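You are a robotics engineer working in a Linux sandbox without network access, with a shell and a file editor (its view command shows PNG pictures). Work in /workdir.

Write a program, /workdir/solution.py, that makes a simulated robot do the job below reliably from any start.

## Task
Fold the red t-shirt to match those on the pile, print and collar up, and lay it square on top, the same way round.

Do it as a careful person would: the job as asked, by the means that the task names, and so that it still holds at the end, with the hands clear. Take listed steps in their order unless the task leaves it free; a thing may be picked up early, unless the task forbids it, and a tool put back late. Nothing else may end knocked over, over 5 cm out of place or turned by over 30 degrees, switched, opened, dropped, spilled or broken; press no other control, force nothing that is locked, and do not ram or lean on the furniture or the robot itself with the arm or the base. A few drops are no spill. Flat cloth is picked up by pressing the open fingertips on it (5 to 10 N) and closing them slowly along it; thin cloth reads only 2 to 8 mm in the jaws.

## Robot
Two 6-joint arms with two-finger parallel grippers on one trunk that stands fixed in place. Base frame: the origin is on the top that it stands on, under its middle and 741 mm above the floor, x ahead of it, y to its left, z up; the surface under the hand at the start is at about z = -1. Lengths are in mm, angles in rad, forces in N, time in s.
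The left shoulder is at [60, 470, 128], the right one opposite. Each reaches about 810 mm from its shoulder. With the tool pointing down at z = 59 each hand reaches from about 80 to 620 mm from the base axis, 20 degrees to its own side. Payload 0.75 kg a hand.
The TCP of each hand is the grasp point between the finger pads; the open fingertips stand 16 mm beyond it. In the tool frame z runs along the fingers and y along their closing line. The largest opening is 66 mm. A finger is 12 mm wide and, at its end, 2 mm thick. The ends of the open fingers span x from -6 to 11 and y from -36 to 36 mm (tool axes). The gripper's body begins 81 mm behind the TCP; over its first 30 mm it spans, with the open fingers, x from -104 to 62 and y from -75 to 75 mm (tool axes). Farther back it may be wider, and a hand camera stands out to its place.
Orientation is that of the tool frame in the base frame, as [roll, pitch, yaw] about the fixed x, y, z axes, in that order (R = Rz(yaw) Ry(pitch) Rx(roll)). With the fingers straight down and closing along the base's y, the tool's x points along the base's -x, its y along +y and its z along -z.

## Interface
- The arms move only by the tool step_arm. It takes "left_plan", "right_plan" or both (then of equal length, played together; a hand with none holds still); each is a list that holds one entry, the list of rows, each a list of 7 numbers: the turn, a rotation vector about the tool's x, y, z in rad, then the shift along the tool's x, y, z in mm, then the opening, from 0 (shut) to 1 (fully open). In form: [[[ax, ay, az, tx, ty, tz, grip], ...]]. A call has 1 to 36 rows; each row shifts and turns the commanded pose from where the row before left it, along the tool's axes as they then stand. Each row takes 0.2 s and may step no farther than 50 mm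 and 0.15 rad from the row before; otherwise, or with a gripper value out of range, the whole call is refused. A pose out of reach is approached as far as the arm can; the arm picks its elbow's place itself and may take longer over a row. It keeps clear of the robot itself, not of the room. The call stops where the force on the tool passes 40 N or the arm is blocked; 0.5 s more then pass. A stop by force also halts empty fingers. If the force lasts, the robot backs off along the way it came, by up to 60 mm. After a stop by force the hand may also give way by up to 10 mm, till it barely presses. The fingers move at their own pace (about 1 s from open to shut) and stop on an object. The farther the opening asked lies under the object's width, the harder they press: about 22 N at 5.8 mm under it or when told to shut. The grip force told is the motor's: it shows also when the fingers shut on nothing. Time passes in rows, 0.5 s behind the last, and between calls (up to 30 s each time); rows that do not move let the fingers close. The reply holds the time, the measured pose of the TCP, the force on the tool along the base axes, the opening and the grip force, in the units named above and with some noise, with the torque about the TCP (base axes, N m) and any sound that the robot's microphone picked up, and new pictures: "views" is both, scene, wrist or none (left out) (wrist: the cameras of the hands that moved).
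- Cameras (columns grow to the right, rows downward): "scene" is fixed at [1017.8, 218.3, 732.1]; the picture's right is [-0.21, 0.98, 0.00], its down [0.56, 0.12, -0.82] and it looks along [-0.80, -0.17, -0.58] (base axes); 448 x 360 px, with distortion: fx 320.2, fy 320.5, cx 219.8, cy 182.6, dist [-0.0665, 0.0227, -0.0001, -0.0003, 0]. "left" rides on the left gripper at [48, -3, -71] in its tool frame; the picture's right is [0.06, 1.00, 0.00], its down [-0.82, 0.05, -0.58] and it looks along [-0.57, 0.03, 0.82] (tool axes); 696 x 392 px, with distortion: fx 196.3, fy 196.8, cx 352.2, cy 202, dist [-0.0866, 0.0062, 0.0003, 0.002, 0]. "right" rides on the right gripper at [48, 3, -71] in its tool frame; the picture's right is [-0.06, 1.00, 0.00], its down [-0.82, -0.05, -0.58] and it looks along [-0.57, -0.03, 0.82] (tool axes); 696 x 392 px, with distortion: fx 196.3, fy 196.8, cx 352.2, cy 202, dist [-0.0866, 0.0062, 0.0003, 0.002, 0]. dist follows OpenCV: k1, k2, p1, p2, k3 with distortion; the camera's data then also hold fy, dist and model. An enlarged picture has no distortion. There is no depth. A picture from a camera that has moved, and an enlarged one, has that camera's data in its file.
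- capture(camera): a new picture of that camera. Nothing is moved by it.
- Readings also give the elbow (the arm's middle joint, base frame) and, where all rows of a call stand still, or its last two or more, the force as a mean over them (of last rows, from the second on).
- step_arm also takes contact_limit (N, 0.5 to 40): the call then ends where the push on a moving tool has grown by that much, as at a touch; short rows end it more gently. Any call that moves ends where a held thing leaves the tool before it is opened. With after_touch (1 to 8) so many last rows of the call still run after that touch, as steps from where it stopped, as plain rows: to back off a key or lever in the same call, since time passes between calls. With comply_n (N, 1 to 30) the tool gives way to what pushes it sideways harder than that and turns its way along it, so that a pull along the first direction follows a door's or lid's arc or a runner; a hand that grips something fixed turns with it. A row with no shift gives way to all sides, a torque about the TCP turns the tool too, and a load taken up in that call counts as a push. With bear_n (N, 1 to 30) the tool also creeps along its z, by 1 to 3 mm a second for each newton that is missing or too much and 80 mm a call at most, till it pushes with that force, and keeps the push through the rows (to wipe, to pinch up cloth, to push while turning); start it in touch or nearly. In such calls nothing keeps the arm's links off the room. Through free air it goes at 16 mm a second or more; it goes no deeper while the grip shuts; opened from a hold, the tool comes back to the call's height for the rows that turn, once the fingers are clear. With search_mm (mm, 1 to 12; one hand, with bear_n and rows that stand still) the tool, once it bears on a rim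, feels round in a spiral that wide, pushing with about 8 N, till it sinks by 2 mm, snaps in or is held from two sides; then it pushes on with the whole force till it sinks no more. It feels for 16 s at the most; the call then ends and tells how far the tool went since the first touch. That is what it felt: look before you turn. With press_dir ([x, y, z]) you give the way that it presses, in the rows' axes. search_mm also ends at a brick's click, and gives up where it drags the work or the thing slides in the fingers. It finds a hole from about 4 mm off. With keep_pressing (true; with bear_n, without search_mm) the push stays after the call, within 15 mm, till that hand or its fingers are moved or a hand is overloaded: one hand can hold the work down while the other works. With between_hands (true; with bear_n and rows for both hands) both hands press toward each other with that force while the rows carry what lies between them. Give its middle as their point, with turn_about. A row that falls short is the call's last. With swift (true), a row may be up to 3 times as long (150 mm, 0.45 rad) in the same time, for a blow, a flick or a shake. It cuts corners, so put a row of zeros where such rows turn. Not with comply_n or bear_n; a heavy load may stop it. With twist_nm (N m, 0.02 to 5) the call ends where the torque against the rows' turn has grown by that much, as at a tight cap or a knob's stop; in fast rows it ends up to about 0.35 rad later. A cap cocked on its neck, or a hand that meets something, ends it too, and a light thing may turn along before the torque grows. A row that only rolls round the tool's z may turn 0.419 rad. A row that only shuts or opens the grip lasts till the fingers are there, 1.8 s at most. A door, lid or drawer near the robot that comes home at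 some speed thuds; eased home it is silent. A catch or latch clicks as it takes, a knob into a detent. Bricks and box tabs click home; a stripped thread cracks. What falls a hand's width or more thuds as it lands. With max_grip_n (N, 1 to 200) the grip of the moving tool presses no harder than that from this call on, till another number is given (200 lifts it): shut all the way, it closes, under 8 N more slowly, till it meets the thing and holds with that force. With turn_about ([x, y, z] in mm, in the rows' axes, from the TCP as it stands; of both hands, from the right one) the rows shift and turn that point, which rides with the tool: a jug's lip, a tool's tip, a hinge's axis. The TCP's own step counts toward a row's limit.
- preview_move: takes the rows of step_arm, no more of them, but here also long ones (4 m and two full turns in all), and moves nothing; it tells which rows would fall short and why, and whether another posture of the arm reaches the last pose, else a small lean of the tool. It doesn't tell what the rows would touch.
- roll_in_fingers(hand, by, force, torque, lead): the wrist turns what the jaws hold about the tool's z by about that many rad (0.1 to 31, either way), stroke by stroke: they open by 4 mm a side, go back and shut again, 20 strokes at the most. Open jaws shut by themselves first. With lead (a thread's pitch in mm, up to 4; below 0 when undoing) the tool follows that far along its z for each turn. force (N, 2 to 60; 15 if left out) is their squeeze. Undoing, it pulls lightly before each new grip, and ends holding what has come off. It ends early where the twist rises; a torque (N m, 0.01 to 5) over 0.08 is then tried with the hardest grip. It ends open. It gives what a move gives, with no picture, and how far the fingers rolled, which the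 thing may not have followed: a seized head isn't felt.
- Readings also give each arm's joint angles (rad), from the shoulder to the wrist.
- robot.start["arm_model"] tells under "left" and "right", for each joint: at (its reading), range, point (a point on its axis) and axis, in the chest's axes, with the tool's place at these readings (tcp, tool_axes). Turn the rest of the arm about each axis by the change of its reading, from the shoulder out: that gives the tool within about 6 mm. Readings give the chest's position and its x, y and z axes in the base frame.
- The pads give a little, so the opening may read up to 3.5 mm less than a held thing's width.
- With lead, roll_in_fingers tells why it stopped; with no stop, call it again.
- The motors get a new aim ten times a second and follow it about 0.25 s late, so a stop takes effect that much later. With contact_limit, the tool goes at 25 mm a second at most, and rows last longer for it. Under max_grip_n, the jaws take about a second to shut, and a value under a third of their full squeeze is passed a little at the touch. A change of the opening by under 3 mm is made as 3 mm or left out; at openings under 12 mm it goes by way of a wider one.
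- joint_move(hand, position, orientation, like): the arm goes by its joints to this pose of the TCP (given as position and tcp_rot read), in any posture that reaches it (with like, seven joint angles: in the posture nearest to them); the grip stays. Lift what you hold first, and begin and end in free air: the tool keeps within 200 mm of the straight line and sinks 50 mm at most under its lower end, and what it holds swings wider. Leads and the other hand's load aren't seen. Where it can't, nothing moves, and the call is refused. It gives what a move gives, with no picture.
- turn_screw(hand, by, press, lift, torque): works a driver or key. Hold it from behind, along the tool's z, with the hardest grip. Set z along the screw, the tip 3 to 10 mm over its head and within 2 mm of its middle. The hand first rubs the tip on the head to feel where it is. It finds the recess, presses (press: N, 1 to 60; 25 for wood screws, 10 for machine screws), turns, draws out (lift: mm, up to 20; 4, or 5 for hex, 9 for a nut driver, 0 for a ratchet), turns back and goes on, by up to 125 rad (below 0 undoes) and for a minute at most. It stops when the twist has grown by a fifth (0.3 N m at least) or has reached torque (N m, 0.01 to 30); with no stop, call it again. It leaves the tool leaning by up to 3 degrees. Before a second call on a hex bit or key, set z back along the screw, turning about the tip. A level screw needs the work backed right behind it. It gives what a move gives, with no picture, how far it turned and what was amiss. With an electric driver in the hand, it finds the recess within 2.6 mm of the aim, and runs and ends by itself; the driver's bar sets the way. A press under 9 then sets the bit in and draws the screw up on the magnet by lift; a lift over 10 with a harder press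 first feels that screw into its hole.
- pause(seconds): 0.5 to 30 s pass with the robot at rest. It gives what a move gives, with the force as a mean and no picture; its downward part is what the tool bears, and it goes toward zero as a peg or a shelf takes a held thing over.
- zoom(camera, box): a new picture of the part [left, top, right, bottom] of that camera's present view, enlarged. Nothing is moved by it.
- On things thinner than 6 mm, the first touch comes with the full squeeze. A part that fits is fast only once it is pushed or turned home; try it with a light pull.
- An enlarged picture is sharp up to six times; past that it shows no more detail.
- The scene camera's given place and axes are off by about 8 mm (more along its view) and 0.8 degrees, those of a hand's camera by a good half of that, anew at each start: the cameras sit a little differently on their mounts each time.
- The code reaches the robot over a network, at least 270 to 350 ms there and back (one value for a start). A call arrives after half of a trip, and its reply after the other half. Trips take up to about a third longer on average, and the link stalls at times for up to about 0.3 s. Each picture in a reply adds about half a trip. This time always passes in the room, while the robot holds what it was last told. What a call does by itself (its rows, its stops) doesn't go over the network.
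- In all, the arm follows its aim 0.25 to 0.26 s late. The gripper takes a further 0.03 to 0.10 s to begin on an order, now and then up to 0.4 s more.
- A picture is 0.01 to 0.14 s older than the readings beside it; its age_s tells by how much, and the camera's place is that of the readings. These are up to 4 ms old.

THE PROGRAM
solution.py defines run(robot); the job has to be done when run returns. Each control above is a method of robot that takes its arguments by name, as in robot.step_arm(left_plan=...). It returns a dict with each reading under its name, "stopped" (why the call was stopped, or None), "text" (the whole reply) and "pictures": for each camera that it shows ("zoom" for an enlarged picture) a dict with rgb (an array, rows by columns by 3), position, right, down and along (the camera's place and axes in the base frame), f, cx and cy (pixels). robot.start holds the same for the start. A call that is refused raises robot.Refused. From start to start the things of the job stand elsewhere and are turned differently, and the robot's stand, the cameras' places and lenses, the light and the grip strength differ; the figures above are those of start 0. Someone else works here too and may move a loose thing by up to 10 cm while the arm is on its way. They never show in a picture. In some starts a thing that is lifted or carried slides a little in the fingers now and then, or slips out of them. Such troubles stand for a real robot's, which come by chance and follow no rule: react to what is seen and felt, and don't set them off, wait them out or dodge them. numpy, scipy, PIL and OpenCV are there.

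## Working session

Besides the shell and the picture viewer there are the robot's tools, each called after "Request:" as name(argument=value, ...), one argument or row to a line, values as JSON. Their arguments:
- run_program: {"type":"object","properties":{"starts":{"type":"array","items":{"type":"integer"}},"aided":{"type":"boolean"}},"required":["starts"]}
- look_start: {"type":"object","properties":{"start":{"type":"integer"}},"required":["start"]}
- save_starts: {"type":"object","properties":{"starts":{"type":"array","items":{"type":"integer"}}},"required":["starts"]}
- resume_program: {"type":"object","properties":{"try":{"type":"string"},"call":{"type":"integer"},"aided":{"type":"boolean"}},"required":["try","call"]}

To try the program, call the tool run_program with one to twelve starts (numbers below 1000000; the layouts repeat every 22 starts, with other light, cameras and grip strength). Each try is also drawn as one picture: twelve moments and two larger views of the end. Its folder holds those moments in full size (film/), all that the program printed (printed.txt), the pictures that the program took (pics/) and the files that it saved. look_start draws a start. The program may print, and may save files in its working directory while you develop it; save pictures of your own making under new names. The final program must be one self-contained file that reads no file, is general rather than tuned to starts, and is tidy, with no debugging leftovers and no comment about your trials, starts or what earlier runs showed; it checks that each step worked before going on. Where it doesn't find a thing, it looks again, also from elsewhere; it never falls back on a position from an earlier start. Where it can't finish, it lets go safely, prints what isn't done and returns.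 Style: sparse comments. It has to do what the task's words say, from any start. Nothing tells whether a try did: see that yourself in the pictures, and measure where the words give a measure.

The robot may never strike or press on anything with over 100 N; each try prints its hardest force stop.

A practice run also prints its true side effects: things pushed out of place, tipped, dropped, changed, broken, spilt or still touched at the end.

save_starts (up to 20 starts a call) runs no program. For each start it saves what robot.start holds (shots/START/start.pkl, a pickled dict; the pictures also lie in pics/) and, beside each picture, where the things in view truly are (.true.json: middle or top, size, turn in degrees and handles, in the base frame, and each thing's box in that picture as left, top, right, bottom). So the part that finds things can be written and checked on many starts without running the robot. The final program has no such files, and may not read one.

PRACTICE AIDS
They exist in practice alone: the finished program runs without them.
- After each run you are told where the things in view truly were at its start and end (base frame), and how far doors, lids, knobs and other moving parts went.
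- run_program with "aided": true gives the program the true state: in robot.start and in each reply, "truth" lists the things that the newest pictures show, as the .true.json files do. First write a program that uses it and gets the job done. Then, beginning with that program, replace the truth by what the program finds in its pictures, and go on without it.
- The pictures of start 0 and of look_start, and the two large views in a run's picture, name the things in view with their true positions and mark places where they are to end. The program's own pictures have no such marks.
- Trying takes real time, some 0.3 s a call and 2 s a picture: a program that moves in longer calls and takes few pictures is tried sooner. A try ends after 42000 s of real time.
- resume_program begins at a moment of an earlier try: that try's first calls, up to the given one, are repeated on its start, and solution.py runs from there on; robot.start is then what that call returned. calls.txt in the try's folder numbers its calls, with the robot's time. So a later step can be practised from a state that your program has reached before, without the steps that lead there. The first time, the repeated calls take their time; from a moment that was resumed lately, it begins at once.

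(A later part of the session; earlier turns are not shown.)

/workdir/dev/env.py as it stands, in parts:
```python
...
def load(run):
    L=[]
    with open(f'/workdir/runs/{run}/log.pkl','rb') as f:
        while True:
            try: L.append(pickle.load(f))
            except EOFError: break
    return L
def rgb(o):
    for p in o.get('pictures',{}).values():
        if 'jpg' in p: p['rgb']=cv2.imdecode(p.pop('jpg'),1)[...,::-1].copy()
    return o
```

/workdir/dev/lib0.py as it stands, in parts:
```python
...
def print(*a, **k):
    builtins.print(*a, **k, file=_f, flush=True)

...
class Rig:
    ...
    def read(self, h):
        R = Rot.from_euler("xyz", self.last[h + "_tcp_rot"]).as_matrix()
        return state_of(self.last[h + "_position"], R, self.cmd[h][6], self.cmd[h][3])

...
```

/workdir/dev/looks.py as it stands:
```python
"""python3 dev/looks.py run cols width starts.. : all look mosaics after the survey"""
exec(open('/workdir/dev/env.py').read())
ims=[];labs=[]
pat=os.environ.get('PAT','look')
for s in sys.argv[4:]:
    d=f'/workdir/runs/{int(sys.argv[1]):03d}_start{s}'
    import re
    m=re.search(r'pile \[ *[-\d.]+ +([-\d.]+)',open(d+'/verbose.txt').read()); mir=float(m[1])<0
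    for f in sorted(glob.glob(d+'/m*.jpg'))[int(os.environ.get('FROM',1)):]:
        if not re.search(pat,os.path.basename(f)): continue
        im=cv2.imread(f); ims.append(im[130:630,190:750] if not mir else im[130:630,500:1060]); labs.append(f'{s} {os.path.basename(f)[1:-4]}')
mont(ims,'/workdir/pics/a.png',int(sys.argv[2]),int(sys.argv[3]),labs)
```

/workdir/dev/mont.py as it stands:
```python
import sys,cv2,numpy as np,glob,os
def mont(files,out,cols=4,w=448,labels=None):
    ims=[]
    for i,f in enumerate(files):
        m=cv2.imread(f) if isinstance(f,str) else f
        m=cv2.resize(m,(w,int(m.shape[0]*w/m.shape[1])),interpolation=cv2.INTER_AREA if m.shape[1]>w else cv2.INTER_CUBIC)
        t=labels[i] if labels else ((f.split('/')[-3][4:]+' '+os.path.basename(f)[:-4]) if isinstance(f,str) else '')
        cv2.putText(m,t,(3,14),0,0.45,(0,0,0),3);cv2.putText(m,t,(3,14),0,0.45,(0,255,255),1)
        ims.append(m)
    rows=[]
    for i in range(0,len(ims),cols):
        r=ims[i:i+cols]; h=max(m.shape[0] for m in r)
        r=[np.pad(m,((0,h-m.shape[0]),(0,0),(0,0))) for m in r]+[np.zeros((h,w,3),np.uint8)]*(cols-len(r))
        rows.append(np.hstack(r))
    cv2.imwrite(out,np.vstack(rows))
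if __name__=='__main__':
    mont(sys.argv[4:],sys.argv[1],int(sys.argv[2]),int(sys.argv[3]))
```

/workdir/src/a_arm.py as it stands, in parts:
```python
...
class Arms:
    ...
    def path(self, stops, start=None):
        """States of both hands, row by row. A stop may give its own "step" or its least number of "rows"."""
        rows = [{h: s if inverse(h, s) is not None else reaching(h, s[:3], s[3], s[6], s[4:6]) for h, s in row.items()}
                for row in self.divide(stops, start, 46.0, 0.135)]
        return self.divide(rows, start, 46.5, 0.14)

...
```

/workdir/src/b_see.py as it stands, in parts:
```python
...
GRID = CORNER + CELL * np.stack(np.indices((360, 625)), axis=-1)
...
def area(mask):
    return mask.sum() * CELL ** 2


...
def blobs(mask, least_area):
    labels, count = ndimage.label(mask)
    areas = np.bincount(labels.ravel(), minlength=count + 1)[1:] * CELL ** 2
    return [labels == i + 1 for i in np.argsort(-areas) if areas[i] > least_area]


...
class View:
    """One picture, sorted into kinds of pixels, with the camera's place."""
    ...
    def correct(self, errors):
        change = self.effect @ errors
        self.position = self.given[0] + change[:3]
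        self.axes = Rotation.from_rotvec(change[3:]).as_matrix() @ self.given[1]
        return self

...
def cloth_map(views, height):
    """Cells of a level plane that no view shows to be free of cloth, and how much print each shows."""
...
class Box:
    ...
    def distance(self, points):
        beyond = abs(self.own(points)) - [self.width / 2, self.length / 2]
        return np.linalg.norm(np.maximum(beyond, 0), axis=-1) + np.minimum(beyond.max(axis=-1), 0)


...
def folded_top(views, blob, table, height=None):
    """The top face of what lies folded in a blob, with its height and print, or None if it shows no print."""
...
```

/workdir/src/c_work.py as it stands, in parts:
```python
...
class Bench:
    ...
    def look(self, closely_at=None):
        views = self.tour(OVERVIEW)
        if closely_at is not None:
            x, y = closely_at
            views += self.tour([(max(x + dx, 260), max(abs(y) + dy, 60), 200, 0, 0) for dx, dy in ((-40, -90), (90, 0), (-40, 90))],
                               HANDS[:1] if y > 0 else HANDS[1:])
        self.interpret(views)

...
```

View /workdir/pics/a9.png

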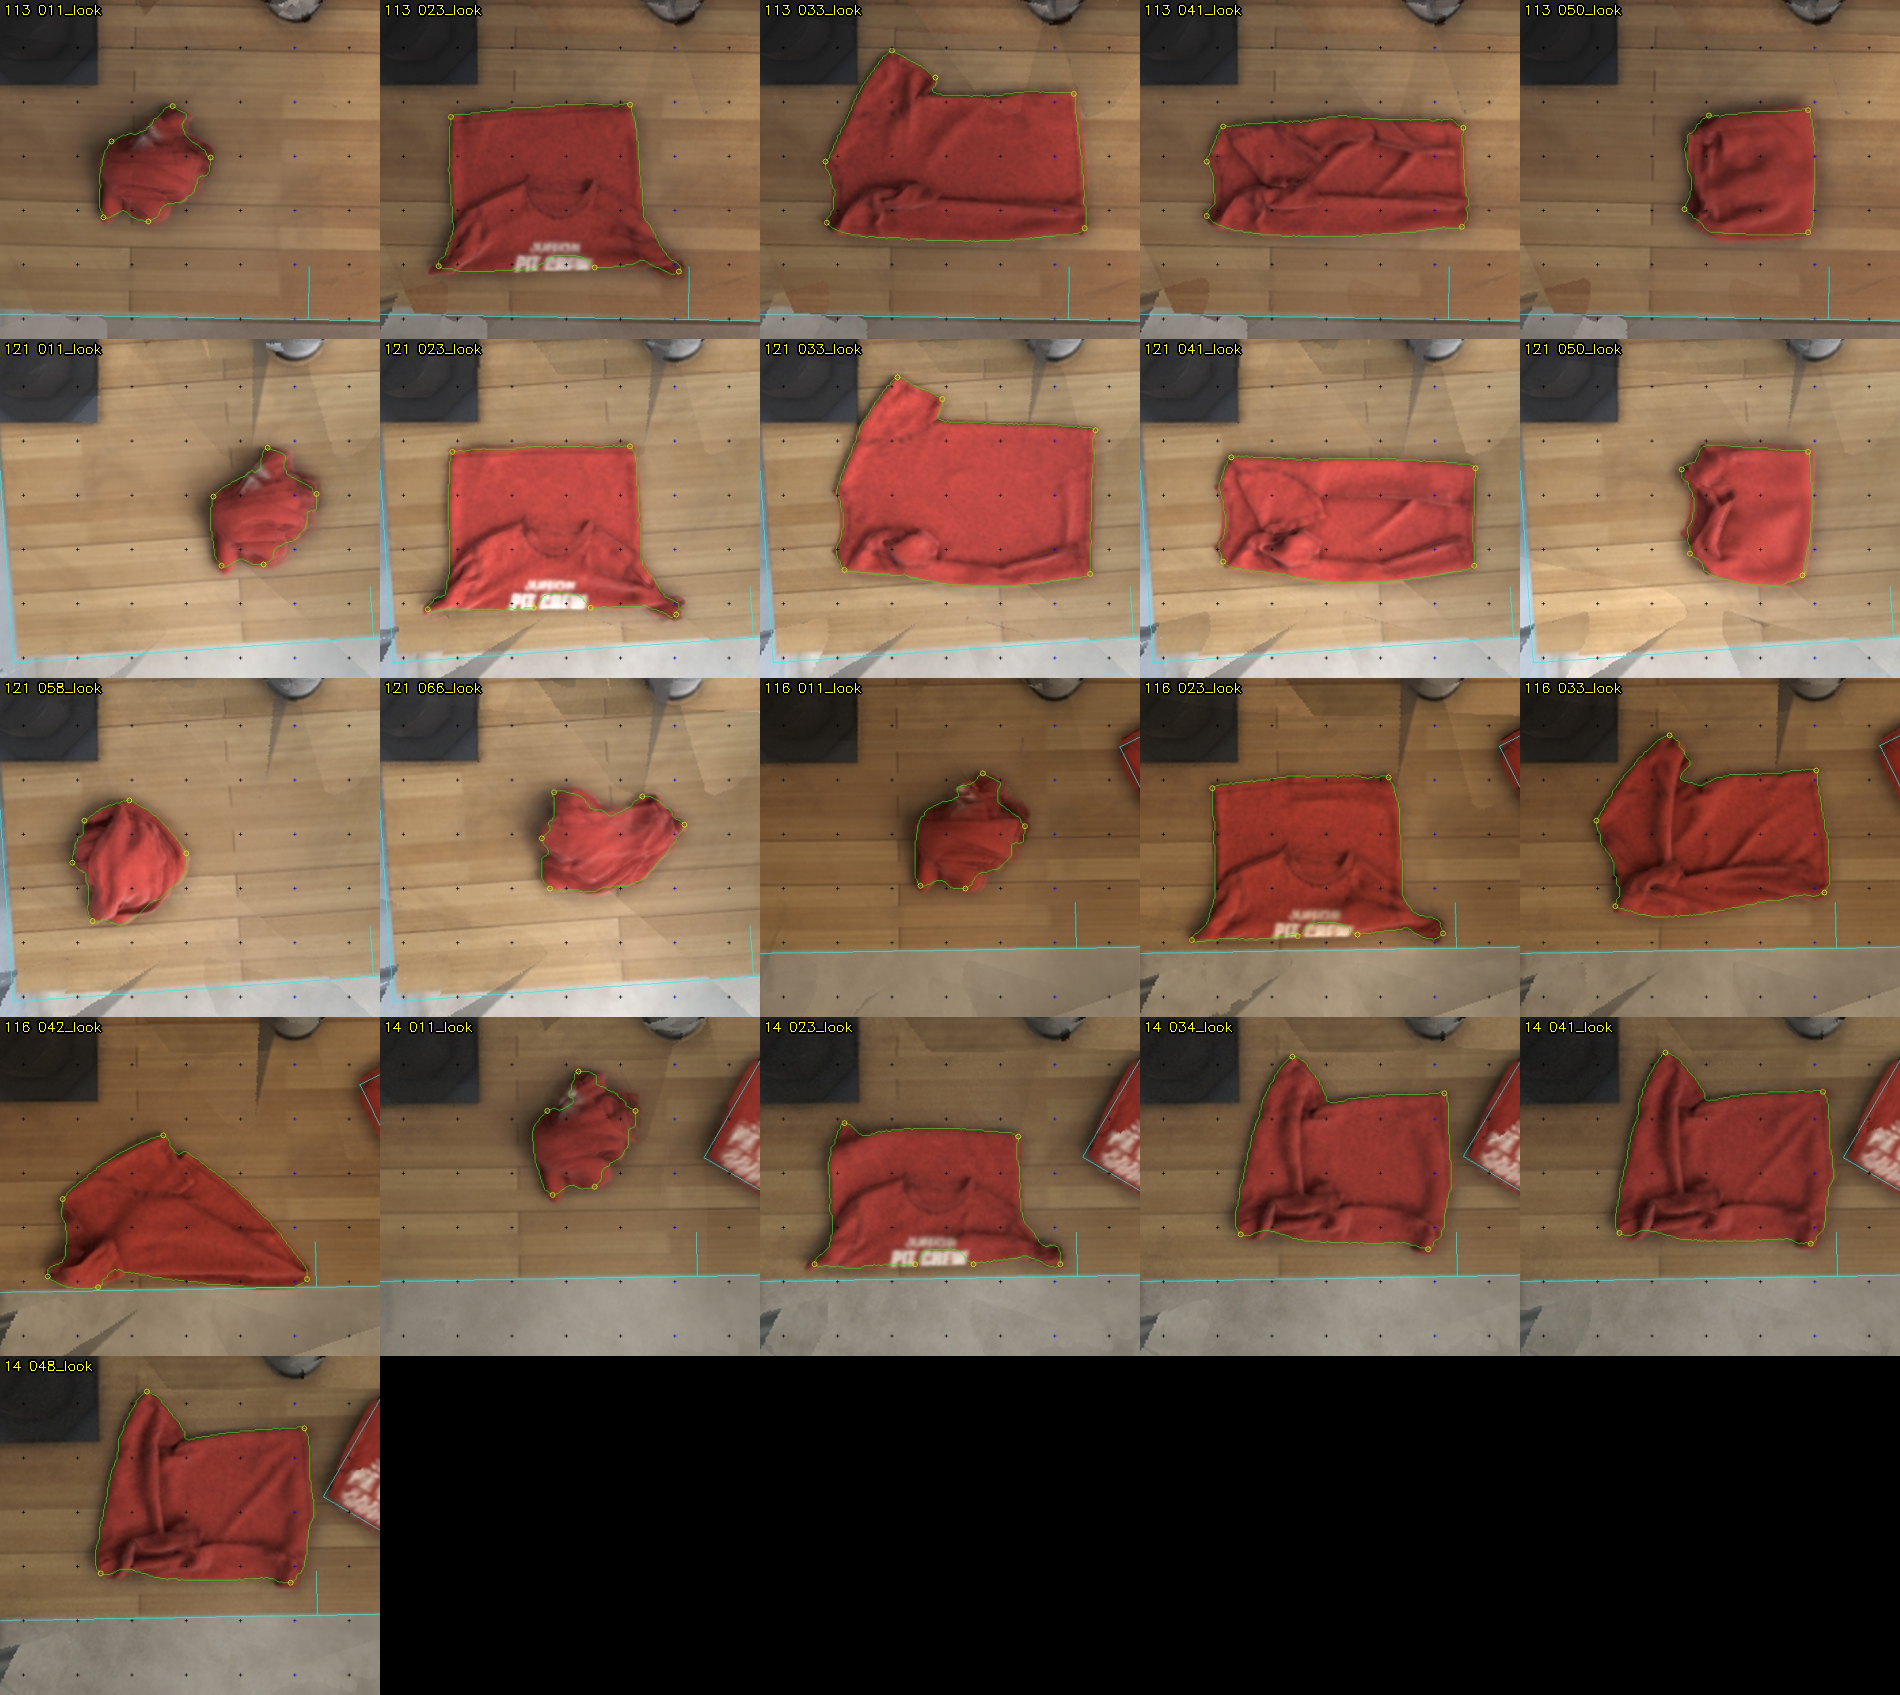

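View /workdir/pics/a.png

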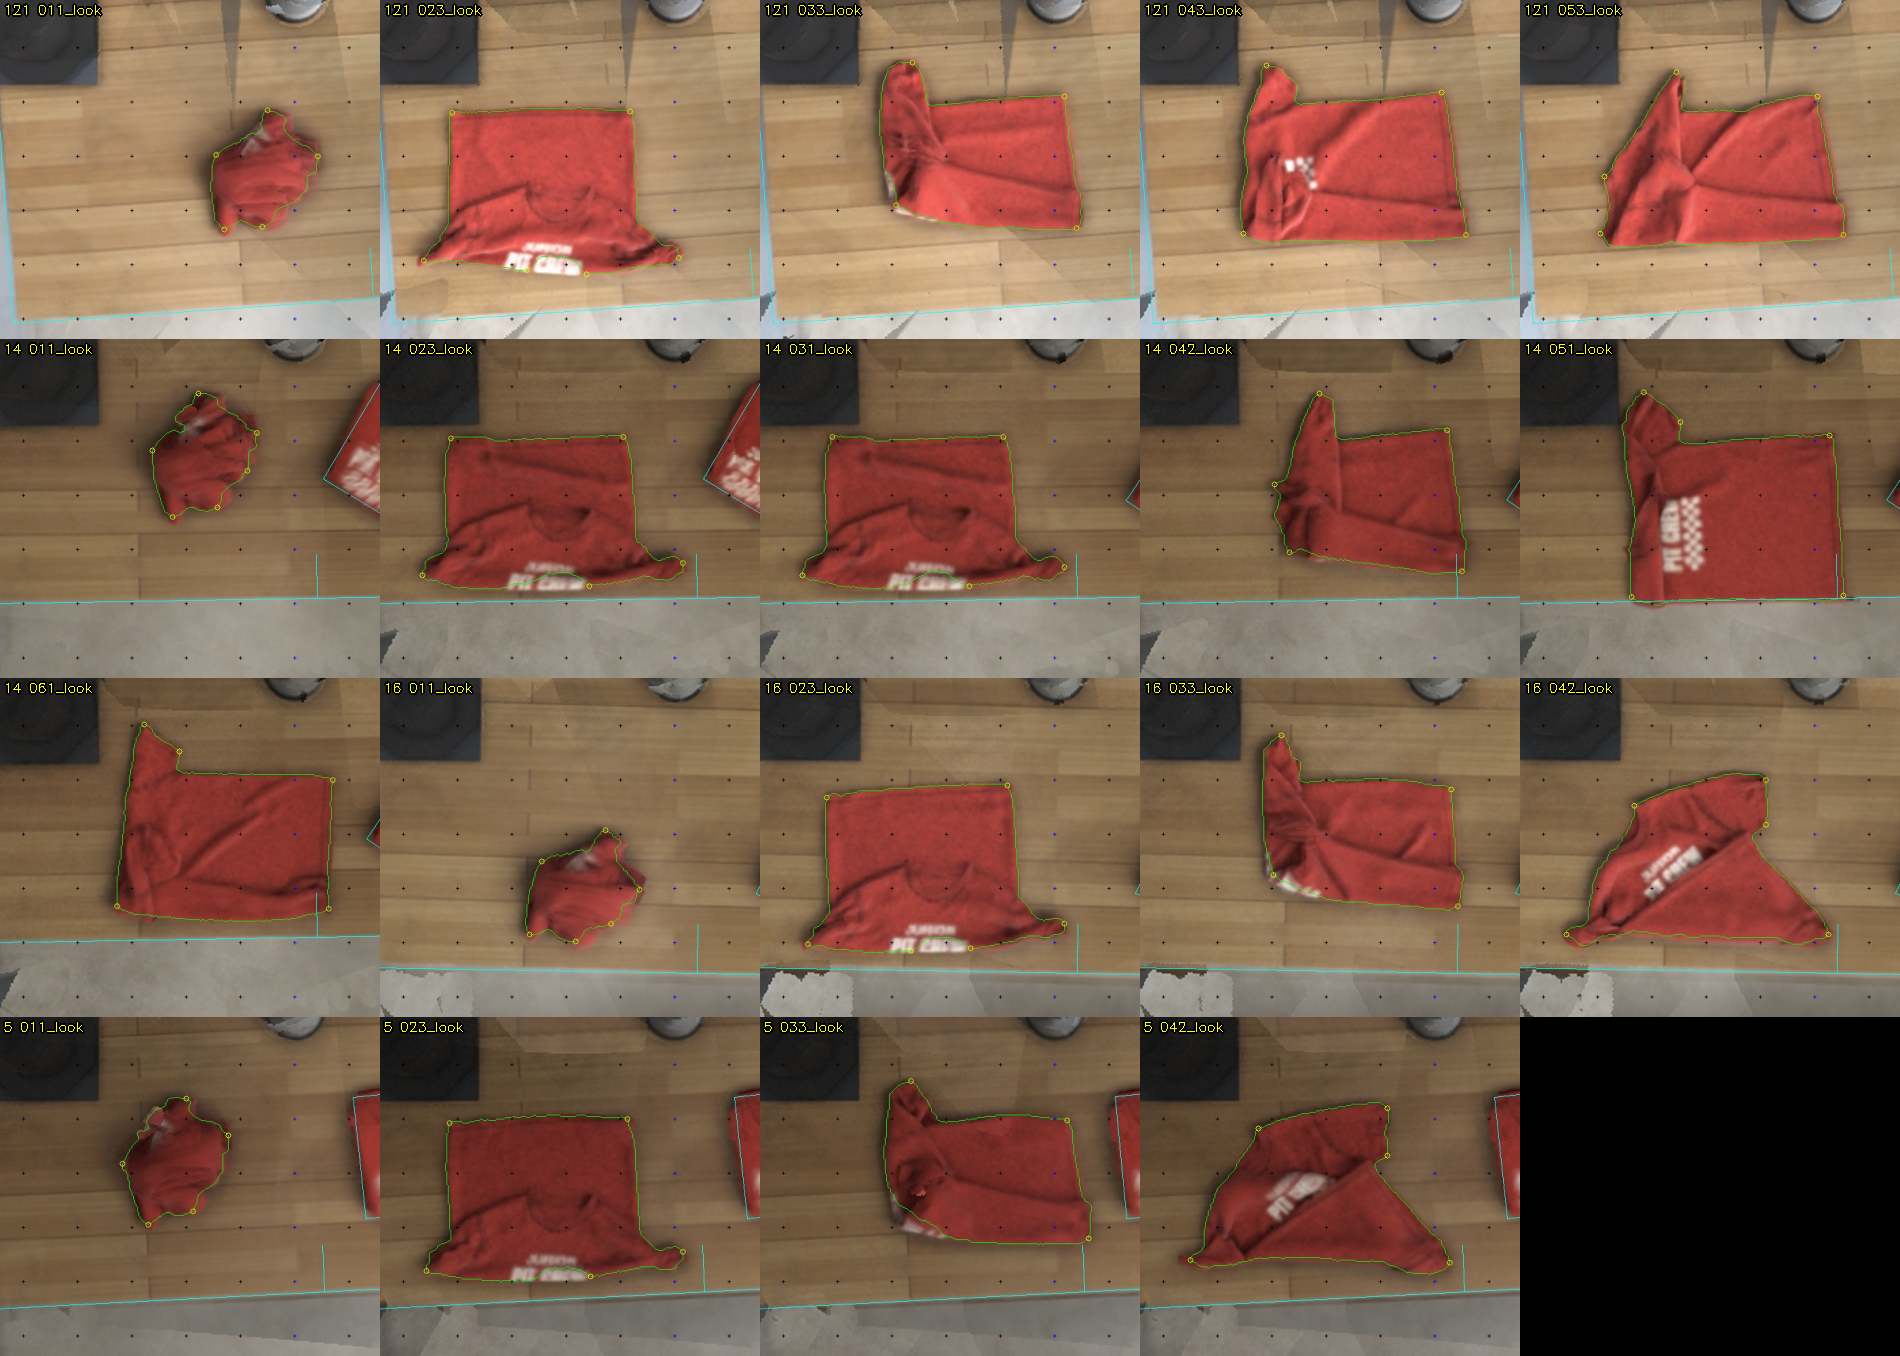

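```bash
cd /workdir && FROM=0 python3 dev/looks.py 12 5 380 116 122 119 113 && cp pics/a.png pics/a9.png; FROM=0 python3 dev/looks.py 9 5 380 61 128 119; cat dev/env.py dev/e4.py dev/e7.py dev/fake.py dev/t6.py; for d in runs/008_*; do echo $d $(stat -c '%w %y' $d/verbose.txt | cut -c12-19,47-56) $(tail -1 $d/printed.txt); done
```

```text
import sys,glob,pickle
sys.path.insert(0,'/workdir/dev')
for f in sorted(glob.glob('/workdir/src/*.py')):
    exec(compile(open(f).read(),f,'exec'))
from mont import mont
def load(run):
    L=[]
    with open(f'/workdir/runs/{run}/log.pkl','rb') as f:
        while True:
            try: L.append(pickle.load(f))
            except EOFError: break
    return L
def rgb(o):
    for p in o.get('pictures',{}).values():
        if 'jpg' in p: p['rgb']=cv2.imdecode(p.pop('jpg'),1)[...,::-1].copy()
    return o
def experiment(robot):
    b = Bench(robot); a = b.arms
    b.survey()
    z0 = truth()["centre"][2] - 30
    away = -depth_in(b.mask)
    out = []
    for r in (260, 480):
        st = {}
        for h in HANDS:
            c = [SHOULDER[h][:2] + r * heading(t) for t in np.linspace(-1.5, 1.5, 41)]
            sc = np.minimum(np.minimum(b.room(np.array(c)), sample(away, np.array(c)) - 40), 520 - abs(np.array(c)[:, 1]) + 60)
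            sc = np.minimum(sc, np.array(c)[:, 1] * SIDE[h] - 20)
            if sc.max() > 50:
                st[h] = np.array([*c[sc.argmax()], b.level, 0, 0, 0, 0.85])
        if not st: continue
        a.travel({h: b.aside(h) for h in HANDS} | b.over(st, HOVER), views="wrist")
        a.move({h: shifted(s, (0, 0, 22)) for h, s in st.items()})
        e0 = {h: (a.measured(h) - a.state[h])[2] for h in st}; f0 = {h: a.reply[h + "_force"][2] for h in st}
        a.move({h: shifted(s, (0, 0, -13)) for h, s in st.items()} | {"step": 12}, views="wrist")
        out += [f"{h[0]}{r} e0={e0[h]:.0f} z={a.measured(h)[2] - b.level:.1f} F={f0[h]:.0f}>{a.reply[h + '_force'][2]:.0f}" for h in st]
        a.move(b.over(st, HOVER))
    print(f"level err {b.level - z0:.1f}", *out, sep=" | ")
def experiment(robot):
    arms = Arms(robot.robot)
    rng = np.random.default_rng(int(os.getcwd().split('start')[-1]))
    out = []; t0 = time.time()
    while time.time() - t0 < 100:
        h = 'left'
        if rng.random() < .7:
            p = SHOULDER[h][:2] + rng.uniform(140, 300) * heading(rng.uniform(-1.9, .3))
        else:
            p = rng.uniform(70, 200) * heading(rng.uniform(-.9, 1.6))
        z = rng.choice([-5, -5, 10, 30, 60, 120, 300, 480])
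        s = np.array([*p, z, bearing(h, p) + rng.uniform(-2.8, 2.8), *rng.uniform(0, .6) * heading(rng.uniform(0, 7)), rng.choice([0, .65, 1])])
        if inverse(h, s, 1) is None: continue
        try:
            rows = [{h: reaching(h, [330, 330, 200], s[3], s[6])}, {h: s}]
            o = robot.robot.preview_move(**arms.encode(rows, [h])[0])
        except Exception as e:
            out.append((s, 'EXC ' + str(e))); continue
        out.append((s, o['text']))
    pickle.dump(out, open('prev.pkl', 'wb')); print(len(out))
"""A stand-in robot: follows rows exactly, checks their limits, replays pictures of nothing."""
class Fake:
    class Refused(Exception): pass
    def __init__(self, start):
        self.start = start; self.t = 0; self.o = dict(start)
        self.pose = {h: (np.array(start[h + "_position"], float), Rotation.from_euler("xyz", start[h + "_tcp_rot"]).as_matrix()) for h in HANDS}
    def step_arm(self, **kw):
        o = dict(self.o, stopped=None, text="", pictures={})
        k = 3 if kw.get("swift") else 1
        for h in HANDS:
            if h + "_plan" not in kw: continue
            p, R = self.pose[h]
            for r in kw[h + "_plan"][0]:
                assert np.linalg.norm(r[:3]) <= .15 * k and np.linalg.norm(r[3:6]) <= 50 * k, r
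                p = p + R @ r[3:6]; R = R @ Rotation.from_rotvec(r[:3]).as_matrix()
                q = inverse(h, state_of(h, p + 16 * R[:, 2], R, 0))
                if q is None: print("OUT OF REACH", h, p.round())
                else: m = -SIDE[h]; o[h + "_joint angles"] = list(np.insert(q * [m, 1, 1, m, 1, m], 2, 0))
            self.pose[h] = p, R; n = len(kw[h + "_plan"][0])
            o[h + "_position"] = list(p); o[h + "_tcp_rot"] = list(Rotation.from_matrix(R).as_euler("xyz")); o[h + "_gripper_width"] = max(3, r[6] * 66)
        self.t += n * .2 + .85; o["t"] = round(self.t, 1); self.o = o
        return o
"""plan all steps on ideal shapes"""
exec(open('/workdir/dev/env.py').read()); exec(open('/workdir/dev/fake.py').read())
C=pickle.load(open('/workdir/dev/cache.pkl','rb'))
dbg_move=lambda *a:None; dbg_map=lambda *a:None
Job.check_unmoved=lambda *a:None
def box(d):
    b=Box([0,0],0); vars(b).update(d); return b
def poly(P):
    m=np.zeros(GRID.shape[:2],np.uint8); cv2.fillPoly(m,[np.round((np.array(P)-CORNER)/CELL)[:,::-1].astype(np.int32)],1); return m>0
last=[None]; _dbg=dbg
def dbg(*a):
    if a[0]=='shove': last[0]=a[4],np.radians(a[5])
    if a[0]=='no plan' or '-v' in sys.argv: _dbg(*a)
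def moved(j,at=None):
    p=Box(*last[0],j.pile.width,j.pile.length); p.height=j.pile.height; p.mask=j.pile.mask; j.set_pile(p); R.append('push')
Job.look=moved
class NoView:
    ink=cloth=clear=None
    def from_above(self,h,*l): return [np.zeros(GRID.shape[:2],np.float32)]*(len(l)+1)
Job.pictures=lambda j:[NoView()]
for k,c in C.items():
    if [a for a in sys.argv[1:] if a!='-v'] and k not in sys.argv[1:]: continue
    t=time.time()
    j=Job(Fake(c['start'])); j.level=j.floor=c['level']; j.table=box(c['table']); j.set_pile(box(c['pile'])); j.mask=c['mask']; j.ink=0*j.mask; j.home=j.pile
    R=[]; ok=lambda n,v: R.append(n if v else n.upper()+'-FAILS')
    ok('shake',j.shake_out(c['pair']))
    y,far=j.lane(); side=SIDE[j.hands[0]]; x=far-300
    j.mask=poly([(x,y-172),(x,y+172),(x+205,y+172),(x+295,y+255),(x+310,y+230),(x+310,y-230),(x+295,y-255),(x+205,y-172)])
    F=sorted(flanks(j.mask),key=lambda f:np.linalg.norm(f.corner-[200,0]))
    j.clear_folding_place()
    ok('turn',j.turn_over(F[0]))
    g=j.folding_place()
    if side<0:
        j.mask=poly(g.place([[0,0],[0,290],[30,270],[90,330],[0,400],[-110,465],[-235,465],[-345,400],[-435,330],[-375,270],[-345,290],[-345,0]]))
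        F=sorted(flanks(j.mask),key=lambda f:np.linalg.norm(f.corner-[200,0])); ok('turn',j.turn_over(F[0]))
    j.mask=poly(g.place([[-75,0],[-75,455],[-110,465],[-235,465],[-345,400],[-435,330],[-375,270],[-345,290],[-345,0]]))
    ok('side',j.fold_side(max(flanks(j.mask),key=lambda f:f.length)))
    j.mask=poly(g.place([[-70,0],[-70,455],[-110,465],[-235,465],[-275,455],[-275,0]]))
    ok('half',j.fold_in_half(fit_box(j.mask,-side*np.pi/2)))
    e=g.own(j.arms.state[j.hands[1]][:2])[1]+35
    j.mask=poly(g.place([[-70,e],[-70,e-236],[-275,e-236],[-275,e]]))
    j.shove_until(j.awkwardness,55)
    ok('stack',j.stack(fit_box(j.mask,-side*np.pi/2)))
    j.mask=j.mask&False
    j.shove_until(j.misplacement,25,both_ways=False)
    print('#####',k,j.home.centre.round(),'place',g.corner,np.degrees(g.angle).round(),*R,round(j.misplacement(j.pile)),j.arms.reply['t'],round(time.time()-t))
runs/008_start110 22:44:52 22:46:30. <run_path>.Setback: a move ended early: stopped in row 3 (right hand): the force on the tool passed its limit at 48 N (the readings are from after the stop); the commanded pose is now the measured one
runs/008_start111 22:44:55 22:46:38. <run_path>.Setback: a move ended early: stopped in row 3 (left hand): the force on the tool passed its limit at 48 N (the readings are from after the stop); the commanded pose is now the measured one
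runs/008_start113 22:44:28 22:46:10. <run_path>.Setback: a move ended early: stopped in row 3 (left hand): the force on the tool passed its limit at 67 N (the readings are from after the stop); the commanded pose is now the measured one
runs/008_start114 22:44:58 22:46:29. <run_path>.Setback: a move ended early: stopped in row 3 (right hand): the force on the tool passed its limit at 74 N (the readings are from after the stop); the commanded pose is now the measured one
runs/008_start116 22:44:58 22:46:37. <run_path>.Setback: a move ended early: stopped in row 3 (left hand): the force on the tool passed its limit at 48 N (the readings are from after the stop); the commanded pose is now the measured one
runs/008_start117 22:44:28 22:45:59. <run_path>.Setback: a move ended early: stopped in row 3 (right hand): the force on the tool passed its limit at 54 N (the readings are from after the stop); the commanded pose is now the measured one
runs/008_start119 22:44:28 22:46:23. <run_path>.Setback: a move ended early: stopped in row 3 (left hand): the force on the tool passed its limit at 49 N (the readings are from after the stop); the commanded pose is now the measured one
runs/008_start121 22:44:28 22:46:07. <run_path>.Setback: a move ended early: stopped in row 3 (left hand): the force on the tool passed its limit at 40 N (the readings are from after the stop); the commanded pose is now the measured one
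runs/008_start122 22:44:28 22:46:08. <run_path>.Setback: a move ended early: stopped in row 3 (left hand): the force on the tool passed its limit at 48 N (the readings are from after the stop); the commanded pose is now the measured one
runs/008_start123 22:44:59 22:46:47. real 108 s
runs/008_start128 22:44:54 22:46:30. <run_path>.Setback: a move ended early: stopped in row 3 (left hand): the force on the tool passed its limit at 52 N (the readings are from after the stop); the commanded pose is now the measured one
runs/008_start129 22:44:28 22:46:02. <run_path>.Setback: a move ended early: stopped in row 3 (right hand): the force on the tool passed its limit at 49 N (the readings are from after the stop); the commanded pose is now the measured oneTraceback (most recent call last):
  File "/workdir/dev/looks.py", line 8, in <module>
    m=re.search(r'pile \[ *[-\d.]+ +([-\d.]+)',open(d+'/verbose.txt').read()); mir=float(m[1])<0
                                                                                         ~^^^
TypeError: 'NoneType' object is not subscriptable
```

View /workdir/pics/a9.png

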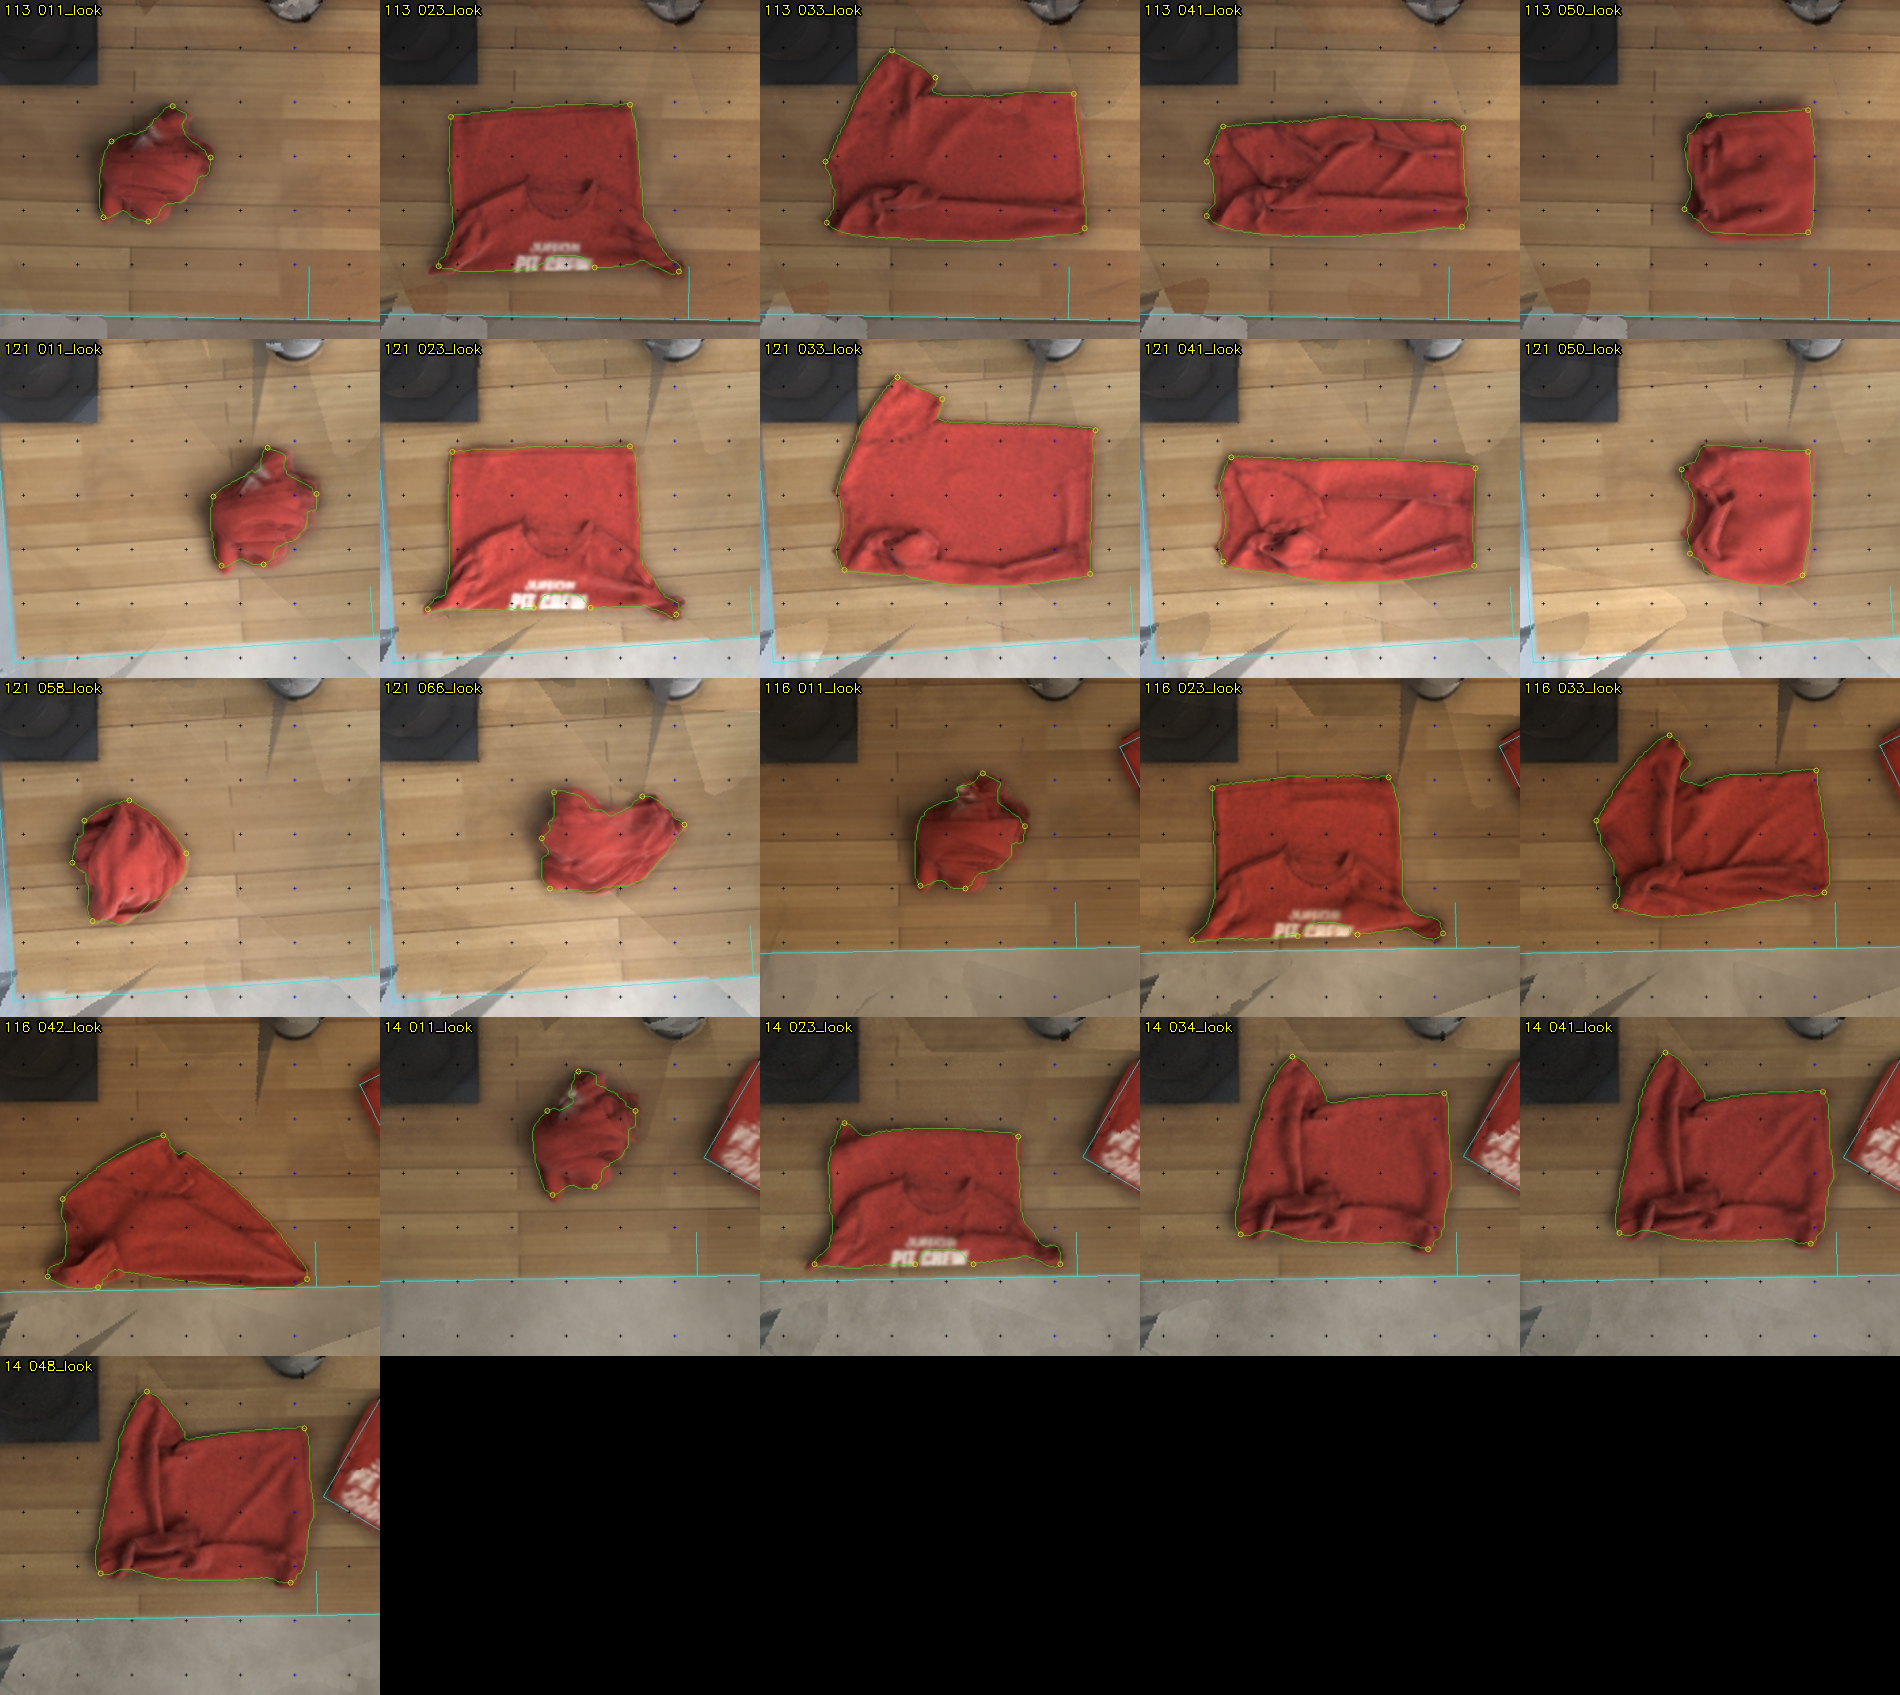

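```bash
cd /workdir && cat > /tmp/v.py <<'E'
exec(open('/workdir/dev/env.py').read())
ims=[];labs=[]
for r in ('012_start116','012_start122','009_start61','009_start128','012_start119'):
    d='/workdir/runs/'+r
    for f in sorted(glob.glob(d+'/m*look.jpg'))[:3]:
        im=cv2.imread(f); ims.append(im[130:630,190:750] if '119' not in r else im[130:630,500:1060]); labs.append(r[:3]+' '+r[9:]+' '+os.path.basename(f)[1:4])
mont(ims,'/workdir/pics/a.png',6,300,labs)
E
python3 /tmp/v.py; grep -n "stopped" runs/012_start119/verbose.txt | cut -c1-330; grep -n -B3 "stopped" runs/012_start119/verbose.txt | cut -c1-250 | head -12
```

```text
67:[38] carry<turn_over t=175.5 real=2410 rows=22 stops so far: 1, the hardest at 44 N stopped in row 22 (left hand): the force on the tool passed its limit at 44 N (the readings are from after the | l [593 290  25] e[-9  3  2] F[ 2 -2  2] w3.8 | r [493 -26  25] e[-6 -9 -2] F[-3 -2 -1] w2.3
68:SETBACK a move ended early: stopped in row 22 (left hand): the force on the tool passed its limit at 44 N (the readings are from after the stop); the commanded pose is now the measured one
100:[55] carry<pinch t=247.2 real=2928 rows=8 stops so far: 2, the hardest at 51 N stopped in row 7 (left hand): the force on the tool passed its limit at 51 N (the readings are from after the  | l [146 287  20] e[  3  12 -24] F[1 3 5] w44.8 | r [211 -11  20] e[ -1   1 -22] F[ 0 -1  2] w2.7
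101:SETBACK a move ended early: stopped in row 7 (left hand): the force on the tool passed its limit at 51 N (the readings are from after the stop); the commanded pose is now the measured one
64-[35] pinch<take t=156.2 real=1986 rows=4 | l [141 261   9] e[3 3 1] F[ 0 -1  3] w50.5 | r [206   6  10] e[-2 -6  4] F[2 1 3] w42.2
65-[36] carry<pinch t=163.6 real=2168 rows=8 | l [141 261  20] e[ 2  8 -6] F[ 0  0 -4] w4.2 | r [206   6  20] e[ -1  -8 -12] F[ 2  4 -4] w2.3
66-[37] carry<turn_over t=169.2 real=2297 rows=20 | l [265 240 543] e[ 5  6 -4] F[ 3 -2  6] w3.8 | r [265 -76 443] e[-3 -4  2] F[-3 -6 -9] w2.3
67:[38] carry<turn_over t=175.5 real=2410 rows=22 stops so far: 1, the hardest at 44 N stopped in row 22 (left hand): the force on the tool passed its limit at 44 N (the readings are from after the | l [593 290  25] e[-9  3  2] F[ 2 -2  2] w3.8 | r [
68:SETBACK a move ended early: stopped in row 22 (left hand): the force on the tool passed its limit at 44 N (the readings are from after the stop); the commanded pose is now the measured one
--
97-unmoved shirt 0.0
98-unmoved pile 0.0
99-[54] pinch<take t=244.3 real=2890 rows=4 stops so far: 1, the hardest at 44 N | l [146 287   9] e[4 5 1] F[1 0 2] w48.6 | r [211 -11  10] e[0 1 8] F[1 1 3] w42.2
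100:[55] carry<pinch t=247.2 real=2928 rows=8 stops so far: 2, the hardest at 51 N stopped in row 7 (left hand): the force on the tool passed its limit at 51 N (the readings are from after the  | l [146 287  20] e[  3  12 -24] F[1 3 5] w44.8 | r [211
101:SETBACK a move ended early: stopped in row 7 (left hand): the force on the tool passed its limit at 51 N (the readings are from after the stop); the commanded pose is now the measured one
```

View /workdir/pics/a.png

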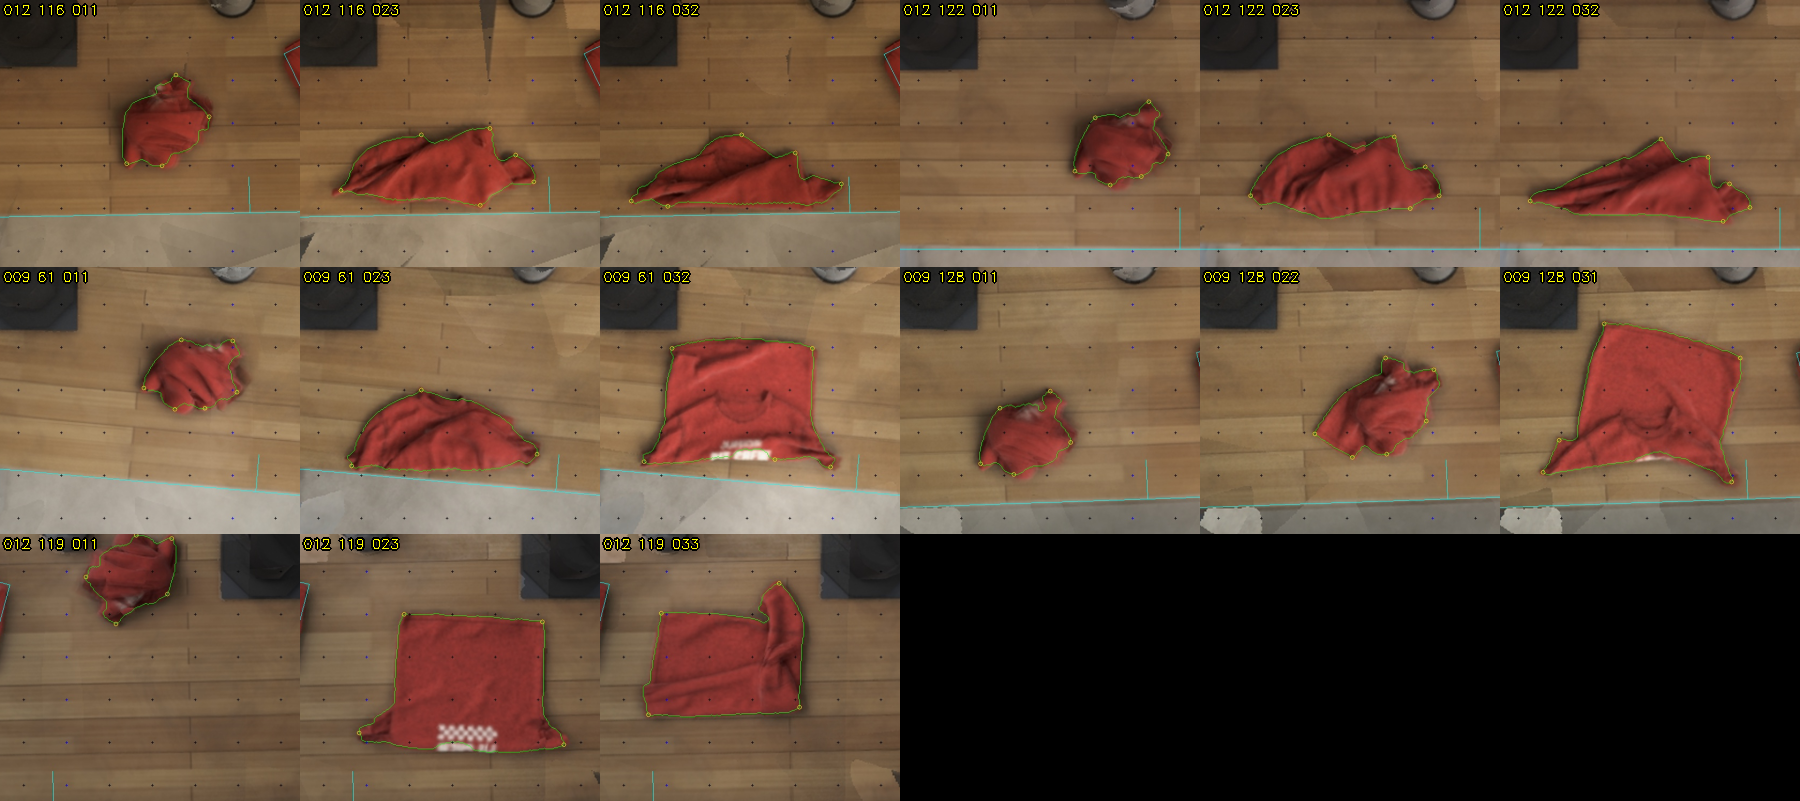

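```bash
cd /workdir && cp -r src /tmp/src_012 && cat dev/t3.py && cat > /tmp/v.py <<'E'
exec(open('/workdir/dev/env.py').read())
for r in sorted(glob.glob('/workdir/runs/012_*'))+sorted(glob.glob('/workdir/runs/010_*')):
    L=load(os.path.basename(r))
    cal=[l for l in L if l[1]=='calibration'][0]
    errors,level,_=cal[2]
    views=[View(c,rgb(l[3])).correct(errors) for l in L if 0<l[0]<=cal[0] and l[1]=='step_arm' for c in l[3]['pictures']]
    cloth,ink=cloth_map(views,level+6)
    for blob in blobs(cloth,15000):
        top=folded_top(views,blob,level)
        print(r[-13:],area(blob), top and (round(top.height-level),round(area(top.mask^(top.distance(GRID)<0))/area(top.mask),3),round(top.width),round(top.length),top.centre.round(),np.degrees(top.angle).round()))
E
python3 /tmp/v.py
```

```text
exec(open('/workdir/dev/env.py').read()); exec(open('/workdir/dev/fake.py').read())
def job(run_,ns=range(1,12)):
    L=load(run_); j=Job(Fake(L[0][3])); j.errors,j.level=[l[2] for l in L if l[1]=='calibration'][0][:2]; j.floor=j.level
    get=lambda ns:[View(c,o).correct(j.errors) for n,what,kw,o in L if n in ns and o for c in rgb(o)['pictures']]
    V=get(range(1,12)); j.table=find_table(V,j.level); j.interpret(V); j.get=get; j.L=L
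    return j
if __name__=='__main__':
  dbg_move=lambda *a:None
  ims=[]
  for d in sorted(glob.glob('runs/008_*'))+sorted(glob.glob('runs/007_*')):
    j=job(d[5:]); print('==',d,[(t['centre'],t['yaw']+90) for t in j.L[11][3]['truth'] if 'fold' in t['name'] and t['centre'][2]>15]); t=time.time()
    j.feel_table(); p=j.tip_pairs()[0]
    print(j.shake_out(p) or ('draw',j.draw_in(p)), round(time.time()-t,1))
    if d[-2:] in('16','61') and '007' in d:
        j.interpret(j.get((23,24,25)))
        for f in flanks(j.mask): print(f.corner,f.angle,f.handed,f.misfit,f.width,f.length,j.turn_over(f))
    g=j.folding_place()
    ims.append(dbg_map('',j.views,j.level+6,[j.mask],[j.pile,j.table,g.place([[-70,0],[-70,465],[-345,430],[-435,330],[-345,290],[-345,0],[0,0]])],[t[0] for t in p.values()]))
  mont(ims,'pics/a.png',4,500)
/012_start113 43431.25 (36, np.float64(0.141), 200, 221, array([394., 346.]), np.float64(-159.0))
/012_start113 28737.5 None
/012_start116 47718.75 (38, np.float64(0.062), 206, 222, array([192., 261.]), np.float64(-154.0))
/012_start116 28875.0 None
/012_start119 48456.25 (36, np.float64(0.064), 205, 224, array([ 212., -262.]), np.float64(-15.0))
/012_start119 28556.25 None
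/012_start121 48118.75 (38, np.float64(0.051), 205, 224, array([321., 453.]), np.float64(181.0))
/012_start121 27981.25 None
/012_start122 49781.25 (38, np.float64(0.054), 208, 225, array([350., 446.]), np.float64(176.0))
/012_start122 28162.5 None
s/012_start14 43912.5 (36, np.float64(0.063), 205, 225, array([225., 197.]), np.float64(149.0))
s/012_start14 29250.0 None
s/012_start16 44506.25 (36, np.float64(0.059), 205, 224, array([351., 289.]), np.float64(155.0))
s/012_start16 27462.5 None
ns/012_start5 44387.5 (36, np.float64(0.065), 205, 225, array([261., 221.]), np.float64(-174.0))
ns/012_start5 30075.0 None
s/010_start10 46512.5 (34, np.float64(0.06), 206, 228, array([311., 379.]), np.float64(-169.0))
s/010_start10 28225.0 None
/010_start113 43468.75 (36, np.float64(0.151), 201, 218, array([392., 345.]), np.float64(-158.0))
/010_start113 28762.5 None
/010_start119 47912.5 (34, np.float64(0.064), 206, 226, array([ 212., -261.]), np.float64(-16.0))
/010_start119 28337.5 None
/010_start121 47975.0 (38, np.float64(0.053), 205, 225, array([321., 454.]), np.float64(180.0))
/010_start121 28193.75 None
/010_start123 43206.25 (38, np.float64(0.052), 199, 210, array([ 200., -198.]), np.float64(-33.0))
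/010_start123 25456.25 None
s/010_start14 43800.0 (36, np.float64(0.065), 205, 226, array([225., 198.]), np.float64(150.0))
s/010_start14 28368.75 None
s/010_start15 49156.25 (38, np.float64(0.058), 206, 221, array([393., 468.]), np.float64(176.0))
s/010_start15 27643.75 None
ns/010_start2 49143.75 (36, np.float64(0.058), 207, 228, array([372., 448.]), np.float64(-167.0))
ns/010_start2 27612.5 None
```

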